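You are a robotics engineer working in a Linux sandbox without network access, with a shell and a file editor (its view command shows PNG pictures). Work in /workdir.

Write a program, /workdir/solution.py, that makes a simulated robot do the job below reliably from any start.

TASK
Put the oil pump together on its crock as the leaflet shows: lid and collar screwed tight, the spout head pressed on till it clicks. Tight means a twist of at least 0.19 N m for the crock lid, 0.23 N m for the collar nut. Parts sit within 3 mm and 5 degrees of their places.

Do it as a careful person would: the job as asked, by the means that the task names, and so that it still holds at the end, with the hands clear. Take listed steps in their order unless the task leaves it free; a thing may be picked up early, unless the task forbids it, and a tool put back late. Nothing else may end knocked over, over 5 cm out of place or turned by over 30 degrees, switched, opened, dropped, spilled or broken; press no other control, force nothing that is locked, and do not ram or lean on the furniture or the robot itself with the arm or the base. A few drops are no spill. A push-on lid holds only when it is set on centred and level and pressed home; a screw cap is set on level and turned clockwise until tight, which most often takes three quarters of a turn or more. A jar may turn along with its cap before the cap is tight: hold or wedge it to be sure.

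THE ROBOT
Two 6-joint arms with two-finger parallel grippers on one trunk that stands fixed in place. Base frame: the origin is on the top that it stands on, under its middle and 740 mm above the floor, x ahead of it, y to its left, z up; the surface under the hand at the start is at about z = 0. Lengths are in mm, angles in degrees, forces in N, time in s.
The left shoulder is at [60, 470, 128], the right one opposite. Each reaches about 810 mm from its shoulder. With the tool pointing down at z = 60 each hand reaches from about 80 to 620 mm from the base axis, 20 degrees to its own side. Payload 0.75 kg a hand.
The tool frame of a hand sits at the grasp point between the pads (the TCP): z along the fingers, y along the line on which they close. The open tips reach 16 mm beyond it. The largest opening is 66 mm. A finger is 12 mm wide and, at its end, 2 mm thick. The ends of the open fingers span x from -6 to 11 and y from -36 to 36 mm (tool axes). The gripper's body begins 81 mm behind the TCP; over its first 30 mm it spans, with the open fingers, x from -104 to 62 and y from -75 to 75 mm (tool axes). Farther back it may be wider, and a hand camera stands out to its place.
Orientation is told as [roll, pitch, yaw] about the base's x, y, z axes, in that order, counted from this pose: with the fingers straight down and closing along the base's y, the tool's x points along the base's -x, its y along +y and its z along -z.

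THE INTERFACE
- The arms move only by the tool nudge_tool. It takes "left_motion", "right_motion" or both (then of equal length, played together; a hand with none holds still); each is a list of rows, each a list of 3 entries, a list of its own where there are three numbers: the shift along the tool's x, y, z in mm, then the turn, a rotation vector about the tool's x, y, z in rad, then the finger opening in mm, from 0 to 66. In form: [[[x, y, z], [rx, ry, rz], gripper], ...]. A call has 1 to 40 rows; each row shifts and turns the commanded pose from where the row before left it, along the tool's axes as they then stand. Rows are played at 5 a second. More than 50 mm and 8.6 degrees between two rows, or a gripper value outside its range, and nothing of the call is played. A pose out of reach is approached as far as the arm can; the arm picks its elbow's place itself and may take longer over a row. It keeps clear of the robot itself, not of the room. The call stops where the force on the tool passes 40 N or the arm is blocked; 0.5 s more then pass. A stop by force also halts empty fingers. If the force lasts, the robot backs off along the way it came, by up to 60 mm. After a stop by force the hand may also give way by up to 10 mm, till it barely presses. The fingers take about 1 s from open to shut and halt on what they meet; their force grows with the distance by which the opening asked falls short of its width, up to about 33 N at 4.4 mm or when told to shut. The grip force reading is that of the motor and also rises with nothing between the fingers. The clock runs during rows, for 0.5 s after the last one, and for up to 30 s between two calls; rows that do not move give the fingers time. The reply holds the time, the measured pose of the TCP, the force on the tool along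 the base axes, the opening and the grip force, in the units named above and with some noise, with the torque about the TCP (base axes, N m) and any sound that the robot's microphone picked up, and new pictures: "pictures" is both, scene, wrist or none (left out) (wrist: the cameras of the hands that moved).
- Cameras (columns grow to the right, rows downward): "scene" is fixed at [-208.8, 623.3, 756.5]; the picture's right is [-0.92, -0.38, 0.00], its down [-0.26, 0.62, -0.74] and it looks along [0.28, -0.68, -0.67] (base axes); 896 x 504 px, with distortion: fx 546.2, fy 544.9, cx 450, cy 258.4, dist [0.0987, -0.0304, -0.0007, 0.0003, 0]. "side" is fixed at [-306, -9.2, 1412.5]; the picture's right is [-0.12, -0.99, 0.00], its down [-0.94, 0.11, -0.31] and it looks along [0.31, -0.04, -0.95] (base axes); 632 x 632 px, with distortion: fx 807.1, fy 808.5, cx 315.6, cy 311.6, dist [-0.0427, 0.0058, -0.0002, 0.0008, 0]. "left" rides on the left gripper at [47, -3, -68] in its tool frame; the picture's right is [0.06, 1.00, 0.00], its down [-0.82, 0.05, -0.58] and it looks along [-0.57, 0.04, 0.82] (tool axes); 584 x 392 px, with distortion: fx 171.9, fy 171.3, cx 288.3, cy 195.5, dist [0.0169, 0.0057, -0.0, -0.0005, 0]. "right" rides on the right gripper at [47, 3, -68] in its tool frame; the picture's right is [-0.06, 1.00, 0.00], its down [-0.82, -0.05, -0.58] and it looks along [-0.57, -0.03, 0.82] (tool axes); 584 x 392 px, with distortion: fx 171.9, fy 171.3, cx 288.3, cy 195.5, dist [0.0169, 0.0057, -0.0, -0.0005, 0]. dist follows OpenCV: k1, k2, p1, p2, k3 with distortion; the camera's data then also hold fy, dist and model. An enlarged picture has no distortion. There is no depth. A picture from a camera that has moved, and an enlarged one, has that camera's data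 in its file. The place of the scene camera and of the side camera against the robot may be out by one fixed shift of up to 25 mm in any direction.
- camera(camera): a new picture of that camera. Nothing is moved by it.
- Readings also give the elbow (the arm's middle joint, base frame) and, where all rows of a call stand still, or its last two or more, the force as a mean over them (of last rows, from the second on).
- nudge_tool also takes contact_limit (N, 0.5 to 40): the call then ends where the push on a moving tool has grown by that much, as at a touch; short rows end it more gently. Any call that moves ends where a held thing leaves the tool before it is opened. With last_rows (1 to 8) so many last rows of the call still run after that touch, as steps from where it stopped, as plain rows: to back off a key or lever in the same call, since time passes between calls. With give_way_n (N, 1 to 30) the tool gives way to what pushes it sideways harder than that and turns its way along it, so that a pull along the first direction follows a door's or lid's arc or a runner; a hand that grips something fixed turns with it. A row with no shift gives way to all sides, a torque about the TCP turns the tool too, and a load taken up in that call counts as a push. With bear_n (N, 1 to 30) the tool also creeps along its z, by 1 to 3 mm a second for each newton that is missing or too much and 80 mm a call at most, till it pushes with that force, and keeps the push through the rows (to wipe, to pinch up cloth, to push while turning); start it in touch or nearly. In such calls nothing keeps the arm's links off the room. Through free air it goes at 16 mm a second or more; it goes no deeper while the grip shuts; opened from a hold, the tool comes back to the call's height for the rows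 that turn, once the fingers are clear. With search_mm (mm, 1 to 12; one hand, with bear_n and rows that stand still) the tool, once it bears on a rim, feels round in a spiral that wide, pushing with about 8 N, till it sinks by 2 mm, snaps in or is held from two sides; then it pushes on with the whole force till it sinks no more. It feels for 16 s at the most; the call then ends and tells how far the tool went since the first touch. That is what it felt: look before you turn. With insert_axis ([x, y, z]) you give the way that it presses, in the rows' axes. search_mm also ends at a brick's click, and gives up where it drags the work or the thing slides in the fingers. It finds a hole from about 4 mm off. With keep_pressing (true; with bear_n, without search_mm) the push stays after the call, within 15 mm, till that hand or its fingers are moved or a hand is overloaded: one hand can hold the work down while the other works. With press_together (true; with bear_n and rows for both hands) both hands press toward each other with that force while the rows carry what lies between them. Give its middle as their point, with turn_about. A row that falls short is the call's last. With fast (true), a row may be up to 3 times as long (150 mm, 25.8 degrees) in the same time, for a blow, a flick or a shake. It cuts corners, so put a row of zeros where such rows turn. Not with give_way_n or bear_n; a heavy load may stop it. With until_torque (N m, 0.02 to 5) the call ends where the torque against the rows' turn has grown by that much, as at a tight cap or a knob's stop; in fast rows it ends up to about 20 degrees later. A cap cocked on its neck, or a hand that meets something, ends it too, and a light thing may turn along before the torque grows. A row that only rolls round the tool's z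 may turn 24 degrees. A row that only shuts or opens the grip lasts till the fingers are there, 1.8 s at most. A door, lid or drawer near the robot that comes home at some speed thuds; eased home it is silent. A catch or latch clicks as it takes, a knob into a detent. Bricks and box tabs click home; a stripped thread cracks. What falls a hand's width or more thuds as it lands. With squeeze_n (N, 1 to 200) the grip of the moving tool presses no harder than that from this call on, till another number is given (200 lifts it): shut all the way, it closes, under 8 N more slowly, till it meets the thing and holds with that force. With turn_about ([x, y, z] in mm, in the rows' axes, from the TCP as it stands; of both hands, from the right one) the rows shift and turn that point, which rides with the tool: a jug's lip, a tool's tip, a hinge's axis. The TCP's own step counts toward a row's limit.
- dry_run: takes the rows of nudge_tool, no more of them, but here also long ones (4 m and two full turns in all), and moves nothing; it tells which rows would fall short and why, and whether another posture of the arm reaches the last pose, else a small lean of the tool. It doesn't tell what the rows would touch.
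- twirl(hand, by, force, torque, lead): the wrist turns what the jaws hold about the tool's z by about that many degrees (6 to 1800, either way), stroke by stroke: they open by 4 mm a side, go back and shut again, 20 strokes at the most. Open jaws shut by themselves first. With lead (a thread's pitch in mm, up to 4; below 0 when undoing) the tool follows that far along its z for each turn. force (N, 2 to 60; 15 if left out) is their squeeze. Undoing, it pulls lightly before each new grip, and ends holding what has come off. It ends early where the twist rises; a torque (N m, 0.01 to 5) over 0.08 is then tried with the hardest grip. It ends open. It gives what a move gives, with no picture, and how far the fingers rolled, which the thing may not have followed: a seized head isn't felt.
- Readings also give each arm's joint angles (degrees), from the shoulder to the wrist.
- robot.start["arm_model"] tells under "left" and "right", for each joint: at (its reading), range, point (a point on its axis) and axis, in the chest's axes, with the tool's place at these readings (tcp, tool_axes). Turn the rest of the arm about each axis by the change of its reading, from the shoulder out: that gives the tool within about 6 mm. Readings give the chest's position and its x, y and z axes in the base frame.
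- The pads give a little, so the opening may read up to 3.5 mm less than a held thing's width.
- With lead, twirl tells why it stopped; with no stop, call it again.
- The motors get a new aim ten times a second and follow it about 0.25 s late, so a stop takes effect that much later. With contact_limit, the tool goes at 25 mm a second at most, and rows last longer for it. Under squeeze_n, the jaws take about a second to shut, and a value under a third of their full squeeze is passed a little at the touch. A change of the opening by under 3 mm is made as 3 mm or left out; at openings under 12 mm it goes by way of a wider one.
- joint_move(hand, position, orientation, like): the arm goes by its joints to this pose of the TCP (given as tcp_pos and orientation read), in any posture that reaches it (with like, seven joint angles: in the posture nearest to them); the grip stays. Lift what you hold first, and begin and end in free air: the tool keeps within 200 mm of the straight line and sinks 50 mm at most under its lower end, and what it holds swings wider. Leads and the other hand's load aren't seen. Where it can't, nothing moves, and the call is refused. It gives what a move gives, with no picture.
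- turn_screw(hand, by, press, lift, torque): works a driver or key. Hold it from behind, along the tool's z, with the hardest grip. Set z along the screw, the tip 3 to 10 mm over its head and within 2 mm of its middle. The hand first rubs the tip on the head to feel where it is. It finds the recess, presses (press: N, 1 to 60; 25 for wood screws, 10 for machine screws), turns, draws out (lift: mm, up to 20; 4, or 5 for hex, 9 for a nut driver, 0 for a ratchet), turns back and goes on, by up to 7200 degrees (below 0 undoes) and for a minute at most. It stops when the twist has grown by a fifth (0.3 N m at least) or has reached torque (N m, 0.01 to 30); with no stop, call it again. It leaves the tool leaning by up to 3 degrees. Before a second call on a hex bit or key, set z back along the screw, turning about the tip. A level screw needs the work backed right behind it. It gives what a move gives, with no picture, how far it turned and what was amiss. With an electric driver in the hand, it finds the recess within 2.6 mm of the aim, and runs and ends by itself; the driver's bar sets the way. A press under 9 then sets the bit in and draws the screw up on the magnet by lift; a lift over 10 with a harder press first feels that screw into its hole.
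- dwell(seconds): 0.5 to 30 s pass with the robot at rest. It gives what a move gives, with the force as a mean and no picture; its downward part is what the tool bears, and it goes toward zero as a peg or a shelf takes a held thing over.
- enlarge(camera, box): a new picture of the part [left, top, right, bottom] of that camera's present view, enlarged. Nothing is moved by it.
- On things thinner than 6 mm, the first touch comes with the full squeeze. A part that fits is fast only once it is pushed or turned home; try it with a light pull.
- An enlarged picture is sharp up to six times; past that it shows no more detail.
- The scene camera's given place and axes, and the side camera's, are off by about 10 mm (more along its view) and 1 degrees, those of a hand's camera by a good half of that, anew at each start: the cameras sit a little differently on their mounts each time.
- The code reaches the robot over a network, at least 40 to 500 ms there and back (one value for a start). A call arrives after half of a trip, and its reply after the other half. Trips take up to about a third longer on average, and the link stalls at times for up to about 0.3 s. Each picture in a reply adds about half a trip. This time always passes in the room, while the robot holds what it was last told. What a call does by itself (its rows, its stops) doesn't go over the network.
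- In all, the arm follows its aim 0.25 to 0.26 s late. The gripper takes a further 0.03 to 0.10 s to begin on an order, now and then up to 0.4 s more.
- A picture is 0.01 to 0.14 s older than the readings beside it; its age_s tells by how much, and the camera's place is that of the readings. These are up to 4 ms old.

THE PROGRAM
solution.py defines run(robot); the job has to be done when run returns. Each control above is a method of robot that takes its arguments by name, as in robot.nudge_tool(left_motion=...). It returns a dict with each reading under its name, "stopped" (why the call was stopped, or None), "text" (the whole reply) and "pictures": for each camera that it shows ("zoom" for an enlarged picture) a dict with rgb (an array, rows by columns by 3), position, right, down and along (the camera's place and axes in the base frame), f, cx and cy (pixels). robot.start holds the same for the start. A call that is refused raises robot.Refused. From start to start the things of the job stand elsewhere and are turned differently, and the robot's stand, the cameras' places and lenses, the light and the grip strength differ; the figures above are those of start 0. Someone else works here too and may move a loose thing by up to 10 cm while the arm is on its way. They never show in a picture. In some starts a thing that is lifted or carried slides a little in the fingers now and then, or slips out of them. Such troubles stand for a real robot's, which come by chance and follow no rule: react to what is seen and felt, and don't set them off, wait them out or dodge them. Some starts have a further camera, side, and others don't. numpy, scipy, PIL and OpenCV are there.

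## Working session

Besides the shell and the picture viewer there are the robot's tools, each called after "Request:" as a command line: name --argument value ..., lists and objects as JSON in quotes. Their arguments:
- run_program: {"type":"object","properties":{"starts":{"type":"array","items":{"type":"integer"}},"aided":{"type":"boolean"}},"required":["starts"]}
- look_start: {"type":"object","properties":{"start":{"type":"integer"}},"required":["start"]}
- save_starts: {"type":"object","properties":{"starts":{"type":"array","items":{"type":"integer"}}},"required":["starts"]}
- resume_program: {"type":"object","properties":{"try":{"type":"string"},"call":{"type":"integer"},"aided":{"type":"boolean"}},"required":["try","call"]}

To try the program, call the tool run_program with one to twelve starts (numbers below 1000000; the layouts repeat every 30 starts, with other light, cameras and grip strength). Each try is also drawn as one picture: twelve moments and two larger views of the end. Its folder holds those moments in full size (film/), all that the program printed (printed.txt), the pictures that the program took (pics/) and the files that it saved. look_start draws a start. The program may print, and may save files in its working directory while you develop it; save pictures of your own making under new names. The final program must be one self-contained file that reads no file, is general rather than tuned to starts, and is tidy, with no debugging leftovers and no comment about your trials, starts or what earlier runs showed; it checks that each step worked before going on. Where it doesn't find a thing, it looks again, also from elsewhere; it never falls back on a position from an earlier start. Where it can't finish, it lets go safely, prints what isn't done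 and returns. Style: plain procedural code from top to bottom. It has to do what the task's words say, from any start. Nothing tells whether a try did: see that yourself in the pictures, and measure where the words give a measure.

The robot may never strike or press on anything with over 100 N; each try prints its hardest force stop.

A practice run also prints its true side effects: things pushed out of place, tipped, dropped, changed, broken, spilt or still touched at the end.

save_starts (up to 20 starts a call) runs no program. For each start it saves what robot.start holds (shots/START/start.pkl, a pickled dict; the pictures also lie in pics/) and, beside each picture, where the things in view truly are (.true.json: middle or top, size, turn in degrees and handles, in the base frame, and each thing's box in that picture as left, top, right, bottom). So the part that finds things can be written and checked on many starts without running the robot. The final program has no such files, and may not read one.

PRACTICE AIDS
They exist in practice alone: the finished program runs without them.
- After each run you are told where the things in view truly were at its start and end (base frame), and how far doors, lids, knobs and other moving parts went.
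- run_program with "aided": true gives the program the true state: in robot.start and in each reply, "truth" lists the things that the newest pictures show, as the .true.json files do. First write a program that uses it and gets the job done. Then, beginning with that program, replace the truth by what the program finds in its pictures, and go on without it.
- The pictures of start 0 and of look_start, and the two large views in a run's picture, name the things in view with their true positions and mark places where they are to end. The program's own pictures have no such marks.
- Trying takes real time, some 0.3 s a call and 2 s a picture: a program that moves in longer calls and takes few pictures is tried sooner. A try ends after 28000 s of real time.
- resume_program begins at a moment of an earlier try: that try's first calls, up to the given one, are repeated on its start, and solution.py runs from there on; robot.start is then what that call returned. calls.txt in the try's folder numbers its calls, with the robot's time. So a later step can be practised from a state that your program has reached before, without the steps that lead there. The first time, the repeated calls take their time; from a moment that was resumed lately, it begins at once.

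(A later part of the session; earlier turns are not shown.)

```bash
cd /workdir && cat src/e_move.py src/f_look.py
```

```text
# ---------------------------------------------------------------- moving the arms

FRICTION = np.array([0.08, 0.45, 0.14, 0.05, 0.06, 0.08])
RELUCTANCE = np.array([0.5, 1.0, 0.5, 0.5, 0.5, 0.1])
TOOL = np.eye(4)


def reading_for(arm, pose):
    """The joint readings at which the tool truly has this pose."""
    return joints_for(arm, pose) - arm["offsets"]


def row(change, grip):
    return [change[:3, 3].tolist(), np.radians(turn_of(change[:3, :3])).tolist(), float(grip)]


def pause(arm, count):
    return [row(TOOL, arm["grip"])] * count


def rows_through(arm, goals, pace=35, swing=8):
    """Rows along straight lines through these true poses, turning the way that the joints allow."""
    rows, joints, here = [], arm["joints"], arm["read"]
    for goal in goals:
        final = reading_for(arm, goal)
        begin, end = here[:3, 3], arm_points(arm, final)[2][:3, 3]
        turns = [arm_points(arm, joints + share * (final - joints))[2][:3, :3] for share in np.linspace(0, 1, 17)]
        sweep = 16 * max(np.linalg.norm(turn_of(a.T @ b)) for a, b in zip(turns, turns[1:]))
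        count = int(max(np.linalg.norm(end - begin) / pace, sweep / swing)) + 1
        for share in np.arange(1, count + 1) / count:
            pose = frame(begin + share * (end - begin), arm_points(arm, joints + share * (final - joints))[2][:3, :3])
            rows.append(row(inverse(here) @ pose, arm["grip"]))
            here = pose
        arm["lag"] = np.clip(arm["lag"] + final - joints, -FRICTION, FRICTION)
        joints = final
    return rows


def load_pose(arm):
    return true_tool(arm) @ arm["load"]["held"]


def unload(world, arm):
    """Notes where the held part has left the hand; gives its name."""
    name = arm["load"]["name"]
    world["things"][name], world["last seen"][name] = load_pose(arm), centre_of(name, load_pose(arm))
    arm["load"] = None
    return name


def play(world, rows, **options):
    """Plays rows for one hand or both, in as many calls as it takes; ends at the first stop."""
    count = max(map(len, rows.values()))
    rows = {hand: own + pause(world["arms"][hand], count - len(own)) for hand, own in rows.items()}
    for first in range(0, count, 40):
        reply = world["robot"].nudge_tool(pictures="none", **options,
                                          **{hand + "_motion": own[first:first + 40] for hand, own in rows.items()})
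        world["clicked"] |= bool(re.search("heard:.*(snap|click)", reply["text"]))
        for arm in world["arms"].values():
            note_readings(arm, reply)
        for arm in world["arms"].values():
            if arm["load"] and arm["width"] < arm["load"]["width"] / 2:
                raise Mishap(f"the {unload(world, arm)} slipped out of the fingers")
        if reply["stopped"]:
            break
    return reply


def move(world, arm, *goals, pace=35):
    """Takes the tool through these poses; it comes to rest some millimetres off the last."""
    reply = play(world, {arm["name"]: rows_through(arm, goals, pace) + pause(arm, 1)})
    if reply["stopped"] or np.linalg.norm(miss(arm, goals[-1], TOOL)[3:]) > 30:
        raise Mishap(f"the {arm['name']} hand did not get where it was sent ({reply['stopped']})")


def jog(world, arm, change):
    """Turns the joints by a little; each joint's aim is first taken through its band of friction."""
    change = change / max(1, np.abs(change).sum() / 6, np.abs(change[:3]).sum() / 2.5)
    lag = np.where(np.abs(change) > 0.04, np.sign(change) * FRICTION, 0.7 * arm["lag"])
    aim, before = change + lag - arm["lag"], arm["joints"]
    reply = play(world, {arm["name"]: [row(inverse(arm["read"]) @ arm_points(arm, before + aim)[2], arm["grip"])]
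                         + pause(arm, 1)})
    moved = arm["joints"] - before
    arm["lag"] = np.where(np.abs(moved) > 0.15, np.sign(moved) * FRICTION, np.clip(lag + change - moved, -FRICTION, FRICTION))
    return reply


def miss(arm, goal, held, joints=None):
    """How far a frame that rides with the tool is from its goal: a turn and a shift, in the goal's axes."""
    return step_of(inverse(goal) @ true_tool(arm, joints) @ held)


def correction(arm, goal, held, along):
    """The small change of the joints that best takes a frame on the tool to its goal."""
    error, slack = miss(arm, goal, held), np.array([0.5, 0.5, 1.0, 0.15, 0.15, along / 2])
    slopes = np.array([miss(arm, goal, held, arm["joints"] + 0.01 * axis) - error for axis in np.eye(6)]).T * 100
    scaled = np.vstack([slopes / slack[:, None], np.diag(RELUCTANCE)])
    return -np.linalg.lstsq(scaled, np.r_[error / slack, np.zeros(6)], rcond=None)[0]


def settle(world, arm, goal, held, across, along):
    """Creeps up on a goal until it is met within about so many mm across and along the goal's z."""
    for count in range(-int(np.linalg.norm(miss(arm, goal, held)) / 5), 12):
        error = miss(arm, goal, held)
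        if max(np.hypot(*error[3:5]) / across, abs(error[5]) / along, np.abs(error[:3]).max() / 1.5) < 1 + max(count, 0) / 10:
            return
        if jog(world, arm, correction(arm, goal, held, along))["stopped"]:
            break
    if np.linalg.norm(miss(arm, goal, held)[3:]) > 2 + 2 * along:
        raise Mishap(f"the {arm['name']} hand does not come to rest where it should")


def glide(world, arm, begin, end, held, stride):
    """Creeps along the line between two poses; where something is in the way, it eases off and gives False."""
    way = end[:3, 3] - begin[:3, 3]
    count = max(1, int(np.ceil(np.linalg.norm(way) / stride)))
    for left in np.arange(count)[::-1] / count:
        goal = shifted(end, -left * way)
        stopped = jog(world, arm, correction(arm, goal, held, 0.8))["stopped"]
        error = (goal - true_tool(arm) @ held)[:3, 3]
        behind, aside = error @ unit(way), np.linalg.norm(np.cross(error, unit(way)))
        if stopped or (way[2] < 0 and (max(arm["force"][2], 4) + 1.5 * behind > 16 or aside > 4.5)):
            jog(world, arm, -correction(arm, goal, held, 0.8))
            return False
    return True


def rise(world, arm, height):
    """Lifts the tool straight up, with next to no drift."""
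    glide(world, arm, true_tool(arm), shifted(true_tool(arm), height * UP), TOOL, 6)


def lift_off(world, arm, height):
    """Lifts the tool in long strides, which also take up what is left of a push."""
    goal = shifted(true_tool(arm), height * UP)
    for _ in range(3):
        if true_tool(arm)[2, 3] < goal[2, 3] - height / 2:
            play(world, {arm["name"]: rows_through(arm, [goal], 10) + pause(arm, 1)})


def set_grip(world, arm, opening, squeeze=200):
    arm["grip"] = opening
    play(world, {arm["name"]: pause(arm, 3)}, squeeze_n=squeeze)


def ceiling(arm, tool):
    """The greatest height at which the arm reaches a tool pose that is moved straight up or down."""
    wrist = tool[:3, 3] - arm["links"][2] * tool[:3, 2] - arm["shoulder"]
    return tool[2, 3] - wrist[2] + np.sqrt(max((arm["links"][:2].sum() - 10) ** 2 - wrist[:2] @ wrist[:2], 0))


def tallest(world):
    return max(around(name, pose)[:, 2].max() for name, pose in world["things"].items() if "drums" in SHAPES[name])


def raised(arm, tool, height):
    """A tool pose lifted to a height, or as near as the arm reaches; it leans less if the wrist needs that."""
    options = []
    for share in (0, 0.3, 0.6, 1):
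        pose = frame(tool[:3, 3], turn(share * turn_of(turn_onto(tool[:3, 2], -UP))) @ tool[:3, :3])
        pose = shifted(pose, max(min(height, ceiling(arm, pose)) - pose[2, 3], 0) * UP)
        options.append((max(strain(arm, pose), 6) + share, pose))
    return min(options, key=lambda option: option[0])[1] if height > tool[2, 3] + 20 else options[0][1]


def travel(world, arm, goal):
    """Takes the hand and its load up, across above everything, and down to a pose."""
    ends = true_tool(arm), goal
    points = around(arm["load"]["name"], arm["load"]["held"]) if arm["load"] else FINGER
    hanging = max(-(points @ pose[2, :3]).min() for pose in ends)
    for extra in range(0, 200, 30):
        corners = [raised(arm, pose, max(210, tallest(world) + hanging + 32) + extra) for pose in ends]
        line = np.linspace(corners[0][:3, 3], corners[1][:3, 3], 30) - hanging * UP
        gaps = {name: off_thing(line, name, pose).min() for name, pose in world["things"].items()}
        if gaps["leaflet"] > (60 if arm["load"] else 45) and min(gaps.values()) > 20:
            break
    move(world, arm, *corners, goal, pace=25 if arm["load"] else 35)


def mirrored(arm, position, angles):
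    """A pose that is given for the left hand, for either hand."""
    side = arm["side"]
    rotation = Rotation.from_euler("xyz", np.multiply(angles, [side, 1, side]), degrees=True).as_matrix()
    return frame(np.multiply(position, [1, side, 1]), rotation @ turn([0, 180, 0]))


def park(world, arm):
    """Takes a hand out of the other's way."""
    rest = mirrored(arm, (220, 320, 270), (0, 0, -45))
    if np.linalg.norm(miss(arm, rest, TOOL)[3:]) > 30:
        travel(world, arm, rest)


def outward(arm, point):
    """The yaw of the tool at this place when the wrist is not rolled."""
    return bearing(point - arm["shoulder"])


# ---------------------------------------------------------------- looking

SURVEY = [((260, 180, 300), (0, 0, -45)), ((190, 260, 290), (0, 0, 0)), ((250, 370, 300), (0, 0, -60)),
          ((170, 330, 270), (0, 0, -90)), ((120, 220, 260), (0, 0, -150)), ((40, 230, 300), (0, 0, -100)),
          ((60, 190, 310), (0, 0, -20)), ((160, 220, 250), (25, 0, -45)), ((170, 170, 250), (0, -20, 0)),
          ((170, 200, 250), (0, 0, -90)), ((170, 200, 250), (0, 20, -60))]
WIDE = (120, 0, 464, 230)


def look(world, arm, box):
    reply = world["robot"].enlarge(camera=arm["name"], box=[int(round(edge)) for edge in box])
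    return make_view(reply["pictures"]["zoom"], arm)


def look_at(world, arm, points):
    """An enlarged picture from a hand's camera that holds these points of the room."""
    lens = arm["lens"]
    pixels = project(lens, carry(inverse(true_tool(arm) @ camera_on_tool(arm)), points))
    low, high = np.clip([pixels.min(0), pixels.max(0)], 0, lens["size"])
    size = lens["size"] * np.clip(((high - low) / lens["size"]).max(), 1 / 6, 1)
    corner = np.clip((low + high - size) / 2, 0, lens["size"] - size)
    return look(world, arm, np.r_[corner, corner + size])


def survey(world):
    """Takes both hands over their sides of the table; returns the pictures."""
    arms, views = world["arms"].values(), []
    for arm in arms:
        arm["grip"] = 66
    play(world, {arm["name"]: rows_through(arm, [mirrored(arm, (260, 200, 290), (0, 0, 0))]) for arm in arms})
    for position, angles in SURVEY:
        play(world, {arm["name"]: rows_through(arm, [mirrored(arm, position, angles)]) + pause(arm, 2) for arm in arms})
        views += [look(world, arm, WIDE) for arm in arms]
    return views


def go_over(world, arm, point, height, roll=0, short=0):
    """Takes the open hand over a point, as near to that height as it reaches and short of it by so much."""
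    park(world, world["arms"][OTHER[arm["name"]]])
    out = heading(outward(arm, point))
    if np.hypot(*(point - world["things"]["crock"][:3, 3])[:2]) < 140:
        height = max(height, tallest(world) + 55)
    distance = np.clip((point - arm["shoulder"]) @ out - short, 190, 525)
    tool = tool_down(arm["shoulder"] * [1, 1, 0] + distance * out + height * UP, bearing(out) + roll)
    arm["grip"] = 66
    travel(world, arm, shifted(tool, min(ceiling(arm, tool) - height, 0) * UP))


def look_around(world, arm, point):
    """Wide pictures of a place on the table from three sides."""
    views = []
    for roll, short in ((0, 90), (70, 50), (-70, 50)):
        go_over(world, arm, point, 290, roll, short)
        views.append(look(world, arm, WIDE))
    return views


def close_fits(world, view, name, pose):
    """Scores and poses for a thing that a close view may show at about this pose, or fallen, or turned over."""
    fits, starts = [], [(0, pose)]
    if name == "spring":
        fits.append(fit_coil(world, view, pose))
        eye, centre = eye_pose(view)[:3, 3], centre_of(name, fits[0][1])
        starts = [(0, frame(centre + (eye - centre) * 14 / (eye - centre)[2] - 25.5 * UP) if is_lying(pose) else pose)]
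    elif name in ("barrel", "rod") and is_lying(pose):
        starts += [(0.1, pose @ other) for other in (frame(8 * UP), frame(-8 * UP), end_for_end(name))]
    elif name in ("collar", "spout"):
        starts.append((0.1, pose @ end_for_end(name)))
    for doubt, start in starts:
        slide, _ = refit([view], [(name, start)], frame(start[:3, 3]), [0.01] * 3 + [5, 5, 0.05], [8, 6, 4, 2])
        for guess, reaches in ((slide @ start, [2, 1, 0.7]), (start, [8, 6, 4, 3, 2, 1, 0.7])):
            score, fitted = fit_resting(world, [view], name, guess, reaches)
            fits.append((score - doubt, fitted))
    return fits


def confirm(world, arm, name, pose):
    """Looks closely at where a thing is thought to be; notes its pose if it is there."""
    for _ in range(2):
        centre, reach = centre_of(name, pose), 50 if name == "spring" else 0
        ring = [centre + reach * heading(degrees) for degrees in ALL_ROUND]
        fits = close_fits(world, look_at(world, arm, np.vstack([around(name, pose, 15), ring])), name, pose)
        score, pose = max(fits, key=lambda fit: fit[0] - abs(sunk(world, name, fit[1])) / 100)
        if score < 0.3 or np.linalg.norm(centre_of(name, pose) - centre) < 10:
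            break
    sure = score > {"ball": 0.5, "spring": 0.72}.get(name, 0.62)
    if sure:
        world["things"][name] = pose
    return sure


def arm_for(world, name, point):
    """The arm that works on a thing at this place."""
    usual = world["arms"]["right" if name in ON_GREEN else "left"]
    return usual if point[1] * usual["side"] > -130 else world["arms"][OTHER[usual["name"]]]


def guesses(world, name, near):
    """Poses that a thing may have, from ever wider searches."""
    if name in world["things"]:
        yield world["things"][name]
    yield from search(world, look_around(world, arm_for(world, name, near), near), name, near, 180, {})[:3]
    for arm in world["arms"].values():
        park(world, arm)
    views = survey(world)
    for hand in sorted(SIDE, key=lambda hand: -SIDE[hand] * near[1]):
        yield from search(world, views_of(views, hand), name, np.array([200, 260 * SIDE[hand], 0]), 320, {})[:3]


def find(world, name):
    """Finds a loose thing; gives the arm whose hand is now over it."""
    near = world["last seen"][name]
    if near[2] > 90:
        world["things"].pop(name, None)
    for pose in guesses(world, name, near):
        arm = arm_for(world, name, pose[:3, 3])
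        go_over(world, arm, centre_of(name, pose), 210)
        if confirm(world, arm, name, pose):
            world["last seen"][name] = centre_of(name, world["things"][name])
            return arm
        world["things"].pop(name, None)
    raise Mishap(f"the {name} is nowhere to be seen")
```

```bash
cd /workdir && cat src/g_plan.py src/h_job.py
```

```text
# ---------------------------------------------------------------- planning

# How a part may be pinched: at which height of its axis, how far beyond the TCP, its width there and a price.
PINCHES = {"lid": [(28.5, 8, 54, 0), (28.5, 11, 54, 3)],
           "collar": [(13, 8, 50.4, 0), (14, 11, 50.4, 3)],
           "barrel": [(116, 5, 40, 0), (94, 6, 31.2, 2), (82, 6, 31.2, 4), (94, 12, 31.2, 6), (65, 12, 31.2, 14),
                      (35, 12, 31.2, 25)],
           "ball": [(9, 10, 18, 0), (9, 13, 18, 3)],
           "spring": [(44, 8, 23, 0), (44, 11, 23, 1), (46, 13, 23, 4), (30, 12, 23, 12)],
           "rod": [(82, 8, 12, 0), (82, 13, 12, 3), (60, 13, 12, 12)],
           "spout": [(24.5, 4, 44, 0), (24.5, 11, 44, 4), (7, 11, 35.4, 10)]}
BODY = np.array([(x, y, -81) for x in range(-44, 39, 20) for y in range(-75, 76, 25)]
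                + [(x, y, z) for x in np.linspace(-104, 62, 8) for y in (-27, 27) for z in (-88, -169)]
                + [(62, y, -62) for y in (-21, 21)]
                + [50 * heading(degrees) + z * UP for degrees in range(0, 360, 45) for z in (-130, -220)])
HOPELESS = 200


def finger_points(opening):
    """Points on the edges of both fingers, in the tool's frame."""
    edges = np.vstack([FINGER[:4] + share * (FINGER[4:] - FINGER[:4]) for share in (0, 0.1, 0.2, 0.35, 0.5, 0.75, 1)])
    one = np.vstack([edges, (edges[::2] + edges[1::2]) / 2]) + [0, opening / 2, 0]
    return np.vstack([one, one * [1, -1, 1]])


def crowding(things, tools, points, wanted):
    """For each tool pose, a price for these points of the hand having less than the wanted room."""
    points = np.einsum("nij,kj->nki", tools[:, :3, :3], points) + tools[:, None, :3, 3]
    gaps = [points[..., 2], off_robot(points, 12)] + [off_thing(points, name, pose) for name, pose in things.items()]
    lacking = np.maximum(1 - np.min(gaps, 2) / wanted, 0)
    return (10 * lacking ** 2 + HOPELESS * (lacking > 1)).sum(0)


def strain(arm, tool):
    """A price for the arm's posture at this pose of the tool."""
    joints = reading_for(arm, tool)
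    spare = arm["links"][:2].sum() - np.linalg.norm(tool[:3, 3] - arm["links"][2] * tool[:3, 2] - arm["shoulder"])
    leeway = np.min([joints - arm["limits"][:, 0], arm["limits"][:, 1] - joints], 0)
    if spare < 4 or leeway.min() < 6 or ceiling(arm, tool) < 180:
        return HOPELESS
    excess = np.maximum([(joints[2] - 145) / 5, (40 - joints[4]) / 10, (16 - leeway[4]) / 5, (25 - spare) / 10], 0)
    return (joints[3] / 60) ** 2 + (joints[5] / 150) ** 2 + excess @ excess


def can_reach(world, arm, tool):
    """Asks the robot whether it would come down to this pose, with a little to spare beside its own base."""
    tool = shifted(tool, -4 * heading(outward(arm, tool[:3, 3])))
    rows = rows_through(dict(arm), [shifted(tool, (210 - tool[2, 3]) * UP), backed(tool, 55), tool], 150, 30)
    return arm["name"] + " hand would fall short" not in world["robot"].dry_run(**{arm["name"] + "_motion": rows})


def backed(tool, distance):
    return tool @ frame(-distance * UP)


def beside(name, pose, held):
    """A pose of a held part from which the hand's camera sees past it to where it would be in this pose."""
    camera_side = unit((carry(pose @ inverse(held), [62, 0, -68]) - pose[:3, 3]) * [1, 1, 0])
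    return shifted(pose, 8 * UP - (SHAPES[name]["bounds"][0] + 12) * camera_side)


def blindness(arm, name, held):
    """A price for the hand's camera not having the opening in view, or the barrel's flange hiding its foot."""
    camera = inverse(held) @ camera_on_tool(arm)
    pixel = project(arm["lens"], carry(inverse(beside(name, TOOL, held) @ camera), -30 * UP))
    if not 10 < pixel[1] < arm["lens"]["size"][1] - 10:
        return HOPELESS
    return 25 * (name == "barrel" and np.hypot(*camera[:2, 3]) < 30)


def others_than(world, name):
    return {other: pose for other, pose in world["things"].items() if other != name}


def plan_entry(world, arm, name, held):
    """How to hold a part just over the opening that it goes into; gives a price and the part's pose."""
    yaws = [SPOUT_YAW] if name == "spout" else ALL_ROUND
    poses = np.array([frame(mouth_for(world, name) + HOVER * UP, turn([0, 0, yaw])) for yaw in yaws])
    prices = crowding(others_than(world, name), shifted(poses, -15 * UP) @ inverse(held), BODY, 20)
    prices += [sum(strain(arm, at @ inverse(held)) for at in (pose, beside(name, pose, held))) for pose in poses]
    return prices.min() + blindness(arm, name, held), poses[prices.argmin()]


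def free_spot(world, arm):
    """The roomiest place near the middle of the board on an arm's side."""
    name = BOARD_OF[arm["name"]]
    board = world["things"][name]
    spots = carry(board, [(x, y, BOARD_TOP) for x in range(-60, 61, 15) for y in range(-40, 41, 10)])
    room = [off_others(world, spots + 5 * UP, None)]
    room += [np.linalg.norm(spots - carry(board, [x, y, 0]), axis=1) + 30 for x, y, _, _ in SHAPES[name]["holders"]]
    return spots[np.min(room, 0).argmax()]


def rest_options(world, arm, name, grasp, route):
    """The poses in which a held part may be set down on the board, "upright" or "lying", and a price for each."""
    held, others = grasp["held"], others_than(world, name)
    attitude = np.eye(3) if route == "upright" else pointing(held[:3, 2] * held[2, 2] - UP, held[:3, 2]).T @ held[:3, :3]
    poses = np.array([frame(rotation=turn([0, 0, yaw]) @ attitude) @ inverse(middle_of(name)) for yaw in ALL_ROUND])
    height = -around(name, poses[0])[:, 2].min()
    poses = shifted(poses, free_spot(world, arm) + height * UP)
    tools = poses @ inverse(held)
    prices = crowding(others, shifted(poses, 8 * UP), around(name, TOOL), 8) + crowding(others, tools, BODY, 20)
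    prices += crowding(others, tools, finger_points(grasp["opening"]), 3) + [strain(arm, tool) for tool in tools]
    return poses, prices + (route == "lying") * max(height - SHAPES[name]["bounds"][0], 0)


def grasp_options(world, arm, name):
    """The ways to grasp a part, each with a price for how it suits the part, the arm and the room around it."""
    things, options = world["things"], []
    pose = things[name]
    ends = [TOOL, end_for_end(name)] if name == "spring" and is_lying(pose) else [TOOL]
    leans = range(-156, 157, 12) if is_lying(pose) else range(-48, 73, 12)
    ways = [(end, spin, lean) for end in ends for spin in ALL_ROUND for lean in leans
            if (pose @ end @ tool_down(UP, spin, lean))[2, 2] < -0.3]
    leans = np.array([lean for _, _, lean in ways])
    for height, depth, width, price in PINCHES[name]:
        grasps = [tool_down(height * UP, spin, lean) @ frame([-1 if name in TWIST else -3, 0, -depth]) for _, spin, lean in ways]
        tools = np.array([pose @ end @ grasp for (end, _, _), grasp in zip(ways, grasps)])
        tilts = np.degrees(np.arccos(np.clip(-tools[:, 2, 2], -1, 1)))
        prices = price + (tilts / 30) ** 2 + (leans / np.where(leans > 0, 30, 20)) ** 2 + 10 * tools[:, 2, 1] ** 2
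        prices += (4 if name in TWIST else 2) * (leans != 0)
        prices += crowding(things, tools, BODY, 20) + crowding(things, backed(tools, 55), BODY, 20)
        prices += crowding(things, tools, finger_points(width + 2), 3)
        openings = np.minimum([width + 24, width + 12], 66)
        rooms = np.array([extra + sum(crowding(things, backed(tools, back), finger_points(opening), 6) for back in (0, 25))
                          for opening, extra in zip(openings, (0, 2))])
        prices += rooms.min(0)
        for k in np.nonzero(prices < HOPELESS)[0]:
            price = prices[k] + strain(arm, tools[k]) + strain(arm, backed(tools[k], 55))
            price += 4 * sum(np.linalg.norm(step_of(inverse(tool) @ tools[k])) < 25 for tool in world["tried"])
            options.append({"price": price, "tool": tools[k], "held": inverse(grasps[k]), "end": ways[k][0],
                            "height": height, "width": width, "opening": openings[rooms[:, k].argmin()]})
    return sorted((option for option in options if option["price"] < HOPELESS), key=lambda option: option["price"])


def plan_route(world, arm, name, grasp, detours):
    """Where a part can go from a grasp, and at what price: "straight" to its place, or first onto the board."""
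    prices = {"straight": plan_entry(world, arm, name, grasp["held"])[0]}
    for route, extra in (("upright", 15), ("lying", 30 + 20 * detours)):
        if min(prices.values()) > extra and (route == "upright" or is_lying(world["things"][name])):
            prices[route] = extra + rest_options(world, arm, name, grasp, route)[1].min()
    return min((price, route) for route, price in prices.items())


def plan_grasp(world, arm, name, detours):
    """The best grasp that the arm can reach, if there is one."""
    options = grasp_options(world, arm, name)
    for first in range(0, min(len(options), 400), 80):
        batch = options[first:first + 80]
        for option in batch:
            price, option["route"] = plan_route(world, arm, name, option, detours)
            option["price"] += price
        for option in sorted(batch, key=lambda option: option["price"])[:50]:
            if option["price"] < HOPELESS and can_reach(world, arm, option["tool"]):
                world["tried"].append(option["tool"])
                return option
    return None


def plan_rest(world, arm, name, route):
    """The pose in which to set the held part down, so that it is easily taken up again."""
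    choices = []
    for pose, price in list(zip(*rest_options(world, arm, name, arm["load"], route)))[::3 if route == "lying" else 1]:
        if route == "lying" and price < HOPELESS:
            then = dict(world, things=world["things"] | {name: pose})
            price += min([option["price"] + plan_route(then, arm, name, option, 9)[0]
                          for option in grasp_options(then, arm, name)[:20]] + [100])
        choices.append((price, pose))
    price, pose = min(choices, key=lambda choice: choice[0])
    if price > HOPELESS:
        raise Mishap(f"there is no room to set the {name} down")
    return pose


# ---------------------------------------------------------------- handling the parts

def check_grip(arm, name, width):
    if not width - 5 < arm["width"] < width + 1:
        raise Mishap(f"the fingers did not close on the {name}")


def take(world, arm, name, plan):
    """Grasps a part as planned and lifts it a little."""
    things, arm["grip"] = world["things"], plan["opening"]
    travel(world, arm, backed(plan["tool"], 55))
    if not confirm(world, arm, name, things[name]):
        raise Mishap(f"the {name} is no longer where it was")
    pose = things[name] @ plan["end"]
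    tool = pose @ inverse(plan["held"])
    if np.linalg.norm(step_of(inverse(plan["tool"]) @ tool)) > 12:
        raise Mishap(f"the {name} has moved")
    settle(world, arm, backed(tool, 40), TOOL, 3, 6)
    if not (glide(world, arm, backed(tool, 40), backed(tool, 8), TOOL, 6) and glide(world, arm, backed(tool, 8), tool, TOOL, 3)):
        raise Mishap(f"something is in the way of the fingers at the {name}")
    for higher in (0, 2, 4):
        settle(world, arm, backed(tool, higher), TOOL, 1.0, 1.0)
        set_grip(world, arm, 0, SQUEEZE[name])
        if arm["width"] < plan["width"] + 1:
            break
        set_grip(world, arm, plan["opening"])
    check_grip(arm, name, plan["width"])
    held = inverse(true_tool(arm)) @ pose
    held[1, 3] -= carry(held, plan["height"] * UP)[1]
    arm["load"] = {"name": name, "held": held, "width": plan["width"], "opening": plan["opening"], "home": pose}
    del things[name]
    rise(world, arm, 24)


def let_go(world, arm):
    """Opens the fingers and takes them up off the part."""
    opening = arm["load"]["opening"]
    unload(world, arm)
    set_grip(world, arm, opening)
    rise(world, arm, 30)


def see_load(arm, view):
    """Finds how the held part sits in the fingers, in which it may have slid or swung."""
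    name, tool = arm["load"]["name"], true_tool(arm, view["joints"])
    shape, deviations = ("held ball", [0.01] * 3 + [2, 0.1, 2]) if name == "ball" else (name, [1, 4, 2, 2, 0.5, 2])
    fits = []
    for swing, slide in [(0, 0)] + [(swing, slide) for swing in (-20, -10, 0, 10, 20) for slide in (0, 7) if swing or slide]:
        pose = tool @ frame(8 * UP) @ step([0, swing, 0, 0, 0, slide - 8]) @ arm["load"]["held"]
        change, support = refit([view], [(shape, pose)], tool, deviations, [6, 4, 3, 2, 1, 0.5])
        fits.append((support - 0.05 * bool(fits), change @ pose))
        if fits[0][0] > 0.6:
            break
    arm["load"]["held"] = inverse(tool) @ max(fits, key=lambda fit: fit[0])[1]


def put_down(world, arm, pose):
    """Sets the held part down in this pose and takes the hand away."""
    load = arm["load"]
    travel(world, arm, shifted(pose, 40 * UP) @ inverse(load["held"]))
    see_load(arm, look_at(world, arm, around(load["name"], load_pose(arm), 10)))
    settle(world, arm, shifted(pose, 30 * UP), load["held"], 2, 4)
    if glide(world, arm, shifted(pose, 30 * UP), shifted(pose, 6 * UP), load["held"], 6):
        glide(world, arm, shifted(pose, 6 * UP), shifted(pose, -4 * UP), load["held"], 2)
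    let_go(world, arm)


def fetch(world, name):
    """Gets a part into a hand in a way that suits its place, by way of the board if need be; gives the arm."""
    for detours in range(4):
        arm = find(world, name)
        plan = plan_grasp(world, arm, name, detours)
        if plan is None:
            park(world, arm)
            arm = world["arms"][OTHER[arm["name"]]]
            plan = plan_grasp(world, arm, name, detours)
        if plan is None:
            raise Mishap(f"there is no room to grasp the {name}")
        take(world, arm, name, plan)
        if plan["route"] == "straight":
            return arm
        put_down(world, arm, plan_rest(world, arm, name, plan["route"]))
    raise Mishap(f"the {name} can't be held as its place needs")
```

```bash
cd /workdir && cat src/i_stack.py src/j_build.py
```

```text
# ---------------------------------------------------------------- watching the stack of parts on the crock

def mouth_for(world, name):
    """The middle of the top of what a part goes into or over."""
    return top_of(STEPS[name][1], world["things"][STEPS[name][1]])


def on_axis(world, height):
    """The point of the crock's axis at this height above its foot."""
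    return world["things"]["crock"][:3, 3] + height * UP


def seat_of(world, name):
    return frame(on_axis(world, STEPS[name][0]), turn([0, 0, SPOUT_YAW]))


def showing(world, but=None):
    """The things of the stack that can be seen, with their poses."""
    return [(name, world["things"][name]) for name in world["stack"] if name not in (*INSIDE, but)]


def move_stack(world, change):
    for name in world["stack"]:
        world["things"][name] = change @ world["things"][name]


def fit_stack(world, view, reaches, hiders=(), toppings=((),)):
    """Moves the stack to where a view shows it, with the best suited of these further parts; tells whether it does."""
    fits = [refit([view], [*showing(world), *topping], world["things"]["crock"], [0.01] * 3 + [reaches[0]] * 2 + [2],
                  reaches, hiders) for topping in toppings]
    change, support = max(fits, key=lambda fit: fit[1])
    if support > 0.45:
        move_stack(world, change)
        world["last seen"]["crock"] = on_axis(world, 0)
    return support > 0.45


def see_stack(world, arm, newcomer=None):
    """Finds the stack with an empty hand; gives the picture. A newcomer is a part that may be on top of it."""
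    things, before = world["things"], world["last seen"]["crock"]
    for guess in guesses(world, "lid" if "lid" in world["stack"] else "crock", before):
        move_stack(world, frame((guess[:3, 3] - on_axis(world, 0)) * [1, 1, 0]))
        toppings = [[(newcomer, shifted(seat_of(world, newcomer), over * UP))] for over in (0, 8) if newcomer]
        go_over(world, arm, on_axis(world, 0), 215, short=20)
        view = look_at(world, arm, np.vstack([around(*thing, 12) for thing in sum(toppings, showing(world))]))
        if fit_stack(world, view, [12, 10, 8, 6, 4, 2, 1], (), [(), *toppings]):
            world["stack seen by"] = arm["name"]
            return view
        move_stack(world, frame(before - things["crock"][:3, 3]))
    raise Mishap("the crock is nowhere to be seen")


def light_on_rings(view, pose, height, radii):
    """The brightness all round some circles about a thing's axis."""
    rings = [[radius * heading(degrees) + height * UP for degrees in ALL_ROUND] for radius in radii]
    return mean_over([view], "log", carry(pose, rings)).mean(-1)


def sign_in_barrel(world, arm, name):
    """Looks straight down the barrel; tells how clearly a part shows there, with 1 as the mark.

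    The ball is light within a dark rim, where the empty seat is dark; the spring's top turn glints."""
    barrel = world["things"]["barrel"]
    over = top_of("barrel", barrel) + 65 * UP
    tool = tool_down(over, outward(arm, over) + 90 * arm["side"]) @ frame(arm["mount"][:3, 3] * [-1, -1, 0])
    travel(world, arm, tool)
    settle(world, arm, tool, TOOL, 2, 6)
    view = look_at(world, arm, around("barrel", barrel, 6))
    change, _ = refit([view], [("barrel", barrel)], barrel, [0.01] * 3 + [3, 3, 1], [4, 3, 2, 1], showing(world, "barrel"))
    flange = light_on_rings(view, change @ barrel, 120, np.arange(15.5, 18.5, 0.5))
    if np.ptp(np.percentile(flange[flange > 2.7], [4, 96])) > 0.3:
        raise Mishap("something sticks out of the barrel")
    if name == "ball":
        light = light_on_rings(view, change @ barrel, 12, np.arange(1, 13, 0.5))
        return (np.median(light[:7]) - np.percentile(light[12:], 10)) / 0.4
    light = light_on_rings(view, change @ barrel, 74, np.arange(7, 14, 0.25))
    return np.percentile((light[5:-5] - np.maximum(light[:-10], light[10:])).max(0), 75) / 0.3


def turned_to_tube(view, pose):
    """The pose of an upright spout head, turned to where the view shows its red tube."""
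    ways = np.array([heading(degrees) for degrees in range(0, 360, 2)])
    spokes = pose[:3, 3] + 26 * UP + ways[:, None] * np.arange(34, 68, 3)[:, None]
    return frame(pose[:3, 3], turn([0, 0, bearing(mean_over([view], "red", spokes).mean(1) ** 4 @ ways)]))


def is_on_stack(world, arm, name):
    """Looks whether a part is on the stack, at its seat or above it; if so, notes its pose."""
    things, stack = world["things"], world["stack"]
    if name in stack:
        stack.remove(name)
    view = see_stack(world, arm, None if name in INSIDE else name)
    pose = seat_of(world, name)
    if name in INSIDE:
        there = sign_in_barrel(world, arm, name) > 1
    else:
        pose = turned_to_tube(view, pose) if name == "spout" else pose
        poses = [shifted(pose, height * UP) for height in (0, 4, 8, max(things[name][2, 3] - pose[2, 3], 12))]
        fits = [(*refit([view], [(name, pose)], pose, [2, 2, 4, 1, 1, 4], reaches, showing(world)), pose)
                for pose in poses for reaches in ([4, 3, 2, 1, 0.5], [1.5, 1, 0.5])]
        change, support, pose = max(fits, key=lambda fit: fit[1] + 0.05 * (fit[2] is poses[0]))
        pose, there = change @ pose, support > 0.5
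        if there:
            fit_stack(world, view, [2, 1], [(name, pose)])
    if there:
        things[name] = pose
        stack.append(name)
    return there


def off_seat(world, name):
    """How far a part of the stack is from its seat: a turn and a shift."""
    seat, pose = seat_of(world, name), world["things"][name]
    return np.r_[turn_of(turn_onto(UP, pose[:3, 2]))[:2], wrap(bearing(pose[:3, 0]) - SPOUT_YAW) * (name == "spout"),
                 (pose - seat)[:3, 3]]


def is_home(world, name):
    error = off_seat(world, name)
    height = 1.5 if name == "spout" and not world["clicked"] else 7 if name == "rod" else 3.5
    return np.abs(error[:3]).max() < 4 and abs(error[5]) < height


# ---------------------------------------------------------------- setting parts on and making them fast

def aim(world, arm, name):
    """Brings the held part just over its opening, by looking at both together; gives its pose there."""
    load, things, base = arm["load"], world["things"], STEPS[name][1]
    price, goal = plan_entry(world, arm, name, load["held"])
    if price > HOPELESS:
        raise Mishap(f"the {name} sits badly in the fingers")
    travel(world, arm, shifted(beside(name, goal, load["held"]), 10 * UP) @ inverse(load["held"]))
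    for first in (True, False, False, False, False):
        settle(world, arm, beside(name, goal, load["held"]) if first else goal, load["held"], 3 if first else 1, 3)
        view = look_at(world, arm, np.vstack([around(name, load_pose(arm), 6), around(*showing(world)[-1], 6)]))
        before = load["held"]
        see_load(arm, view)
        hiders = [(name, load_pose(arm))]
        if first and not fit_stack(world, view, [5, 4, 3, 2, 1], hiders):
            world["stack seen by"] = None
            raise Mishap("the crock is not where it was")
        if first or name in ON_GREEN:
            deviations = [1.5, 1.5, 0.01, 0.5, 0.5, 1] if base == "rod" else [0.01] * 3 + [1, 1, 0.5]
            things[base] = refit([view], [(base, things[base])], things[base], deviations, [3, 2, 1, 0.5],
                                 hiders + showing(world, base))[0] @ things[base]
        goal = frame(mouth_for(world, name) + HOVER * UP, goal[:3, :3])
        slide = np.linalg.norm((load["held"] - before)[:3, 3])
        if not first and slide < 1.5:
            break
    if slide > 4:
        raise Mishap(f"the {name} does not keep still in the fingers")
    settle(world, arm, goal, load["held"], 0.5, 2)
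    return goal


def lowest_pose(world, arm, name, goal):
    """The lowest pose on the crock's axis to which a held part can go with the fingers clear of the stack."""
    fingers = np.vstack([finger_points(arm["load"]["width"]), finger_points(arm["load"]["opening"])])
    for height in range(STEPS[name][0] + 4, 220):
        pose = frame(on_axis(world, height), goal[:3, :3])
        points = carry(pose @ inverse(arm["load"]["held"]), fingers)
        if min(off_thing(points, *thing).min() for thing in showing(world)) > 4:
            break
    return pose


def insert(world, arm, name):
    """Lowers the held part into or over its opening as far as it goes; where it catches, aims anew."""
    for aside in ((0, 0), (0, 0), (1.2, 0), (-1.2, 0), (0, 1.2), (0, -1.2)):
        goal = shifted(aim(world, arm, name), [*aside, 0])
        lowest, held = lowest_pose(world, arm, name, goal), arm["load"]["held"]
        entered = shifted(goal, max(lowest[2, 3] - goal[2, 3], -HOVER - (28 if name == "collar" else 8)) * UP)
        if glide(world, arm, goal, entered, held, 2.5) and entered[2, 3] > lowest[2, 3] + 1:
            glide(world, arm, entered, lowest, held, 3 if name in TWIST else 5)
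        if mouth_for(world, name)[2] - load_pose(arm)[2, 3] > STEPS[name][2]:
            return
        print(f"The {name} caught on its way in; aiming again.")
        rise(world, arm, goal[2, 3] + 8 - load_pose(arm)[2, 3])
    raise Mishap(f"the {name} does not go in")


def grip_pose(name, position, yaw):
    """The tool's pose for holding an upright part from straight above."""
    height, depth, _, _ = PINCHES[name][0]
    return tool_down(position + (height + depth) * UP, yaw)


def regrip(world, arm, name, tool, clear):
    """Takes hold of a part of the stack, coming down to this pose of the tool from so far above it."""
    move(world, arm, backed(tool, clear + 4))
    settle(world, arm, backed(tool, clear), TOOL, 1.5, 3)
    glide(world, arm, backed(tool, clear), tool, TOOL, 3)
    settle(world, arm, tool, TOOL, 0.6, 1.2)
    set_grip(world, arm, 0, SQUEEZE[name])
    check_grip(arm, name, PINCHES[name][0][2])


def bear_down(world, arm, force, count):
    play(world, {arm["name"]: pause(arm, count)}, bear_n=force, insert_axis=(-true_tool(arm)[2, :3]).tolist())


def ease_off(world, arm, height):
    """Ends a push: takes the force off, opens the fingers and lifts the hand."""
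    bear_down(world, arm, 1, 8)
    set_grip(world, arm, 66)
    lift_off(world, arm, height)


def screw(world, arm, degrees, **options):
    """Rolls the hand clockwise while it presses down; gives the twist against it and whether it was stopped."""
    count = int(np.ceil(degrees / 4))
    rows = [row(step([0, 0, degrees / count, 0, 0, 0]), 0)] * count
    reply = play(world, {arm["name"]: rows + pause(arm, 1)}, **options)
    return -np.array(reply[arm["name"] + "_torque"]) @ true_tool(arm)[:3, 2], reply["stopped"]


def stroke_left(arm):
    return 168 + arm["side"] * arm["joints"][5]


def tighten(world, arm, wanted):
    """Turns on in small steps, bearing down hard enough to keep the crock still; tells whether the twist came."""
    twists = [0.0]
    while len(twists) < 16 and stroke_left(arm) > 3:
        twists.append(screw(world, arm, np.clip((wanted - twists[-1]) / 0.07, 1.5, 4), bear_n=16)[0])
        if twists[-1] >= wanted:
            return True
        if len(twists) > 5 and twists[-1] < twists[-5] + 0.03:
            break
    return False


def screw_on(world, arm, name):
    """Screws a part that sits on its thread until it is tight, gripping anew whenever the wrist is wound up."""
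    over, drags, clear = off_seat(world, name)[5], [0.06], 30
    for _ in range(9):
        position = on_axis(world, STEPS[name][0] + max(over, 0))
        tool = grip_pose(name, position, outward(arm, position) + 160)
        regrip(world, arm, name, tool, clear)
        tight, clear, stroke = False, 6, stroke_left(arm)
        while not tight and stroke_left(arm) > 20 and true_tool(arm)[2, 3] > tool[2, 3] - 4:
            twist, stopped = screw(world, arm, min(stroke_left(arm) - 12, 156), bear_n=5, until_torque=0.1)
            if not stopped:
                drags.append(twist)
            elif true_tool(arm)[2, 3] > tool[2, 3] - 7:
                tight = tighten(world, arm, np.clip(np.median(drags), 0.03, 0.12) + max(TWIST.values()) + 0.07)
        over -= PITCH[name] * (stroke - stroke_left(arm)) / 360
        ease_off(world, arm, 35 if tight else 10)
        if tight:
            return
    raise Mishap(f"the {name} does not get tight")


def press_on(world, arm, name):
    """Presses the gripped part straight down and lets go: the spout head ever harder till it clicks, others lightly."""
    for force in range(8, 27, 3) if name == "spout" else (4, 6):
        if not world["clicked"]:
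            bear_down(world, arm, force, 10)
    ease_off(world, arm, 35)


def set_straight(world, arm, name):
    """Takes hold of a part that sits badly on the stack and sets it straight."""
    pose = world["things"][name]
    yaw = SPOUT_YAW if name == "spout" else bearing(pose[:3, 0])
    grip = min((grip_pose(name, np.zeros(3), spin) for spin in (0, 180)), key=lambda grip: strain(arm, pose @ grip))
    regrip(world, arm, name, pose @ grip, 30)
    straight = frame(np.r_[on_axis(world, 0)[:2], pose[2, 3]], turn([0, 0, yaw]))
    held = inverse(true_tool(arm)) @ pose
    if abs(wrap(yaw - bearing(pose[:3, 0]))) > 10:
        move(world, arm, straight @ inverse(held))
    settle(world, arm, straight, held, 0.7, 2)


# ---------------------------------------------------------------- the job

def explore(world):
    """Calibrates the arms and makes a first map of the table."""
    views = survey(world)
    calibrate(world, views)
    balance_colours(world, views)
    things = world["things"]
    middle = (things["blue"][:3, 3] + things["green"][:3, 3]) / 2
    things["leaflet"] = search(world, views, "leaflet", middle + [170, 0, 0], 200, {})[0]
    things["crock"] = search(world, views, "crock", middle, 200, {})[0]
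    for hand, names in (("left", ON_BLUE), ("right", ON_GREEN)):
        maps = {}
        for name in names:
            things[name] = search(world, views_of(views, hand), name, things[BOARD_OF[hand]][:3, 3], 260, maps)[0]
    world["last seen"] = {name: centre_of(name, things[name]) for name in STEPS} | {"crock": middle * [1, 1, 0]}


def mount(world, name):
    """Does one step of the leaflet, or what is left of it."""
    arm = arm_for(world, name, world["last seen"][name])
    at_stack = np.hypot(*(world["last seen"][name] - world["last seen"]["crock"])[:2]) < 50
    if not (at_stack and name in world["things"] and is_on_stack(world, arm, name)):
        if world["stack seen by"] != arm["name"]:
            see_stack(world, arm)
        arm = fetch(world, name)
        world["clicked"] = False
        insert(world, arm, name)
        if name == "spout":
            press_on(world, arm, unload(world, arm))
        else:
            let_go(world, arm)
        if not is_on_stack(world, arm, name):
            raise Mishap(f"the {name} did not stay where it was put")
    if name in TWIST or not is_home(world, name):
        if name in TWIST:
            screw_on(world, arm, name)
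        else:
            set_straight(world, arm, name)
            press_on(world, arm, name)
        if not (is_on_stack(world, arm, name) and is_home(world, name)):
            raise Mishap(f"the {name} does not sit right")
    world["things"][name] = seat_of(world, name)


def back_off(world):
    """Gets both hands empty and clear of things."""
    for arm in world["arms"].values():
        if arm["load"]:
            rise(world, arm, 30)
            put_down(world, arm, arm["load"]["home"])
        elif arm["grip"] < 66 or true_tool(arm)[2, 3] < 230:
            set_grip(world, arm, min(max(arm["grip"], arm["width"] + 16), 66))
            lift_off(world, arm, 35)


def retire(world):
    for arm in world["arms"].values():
        if arm["load"]:
            raise Mishap(f"the {arm['load']['name']} is still in the hand")
        park(world, arm)


def persist(world, task, *arguments):
    """Tries a task a few times, backing off after each mishap; tells whether it worked."""
    for count in range(6):
        try:
            if count:
                back_off(world)
            task(world, *arguments)
            return True
        except (Mishap, world["robot"].Refused) as mishap:
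            print(f"Mishap: {mishap}.")
    return False


def new_world(robot):
    return {"robot": robot, "arms": {hand: make_arm(robot.start, hand) for hand in SIDE}, "things": {}, "last seen": {},
            "stack": ["crock"], "stack seen by": None, "tried": [], "clicked": False}


def run(robot):
    world, to_do = new_world(robot), list(STEPS)
    if persist(world, explore):
        while to_do and persist(world, mount, to_do[0]):
            to_do.pop(0)
    persist(world, retire)
    print("Not done: " + ", ".join(to_do) + "." if to_do else "The pump is put together.")
```

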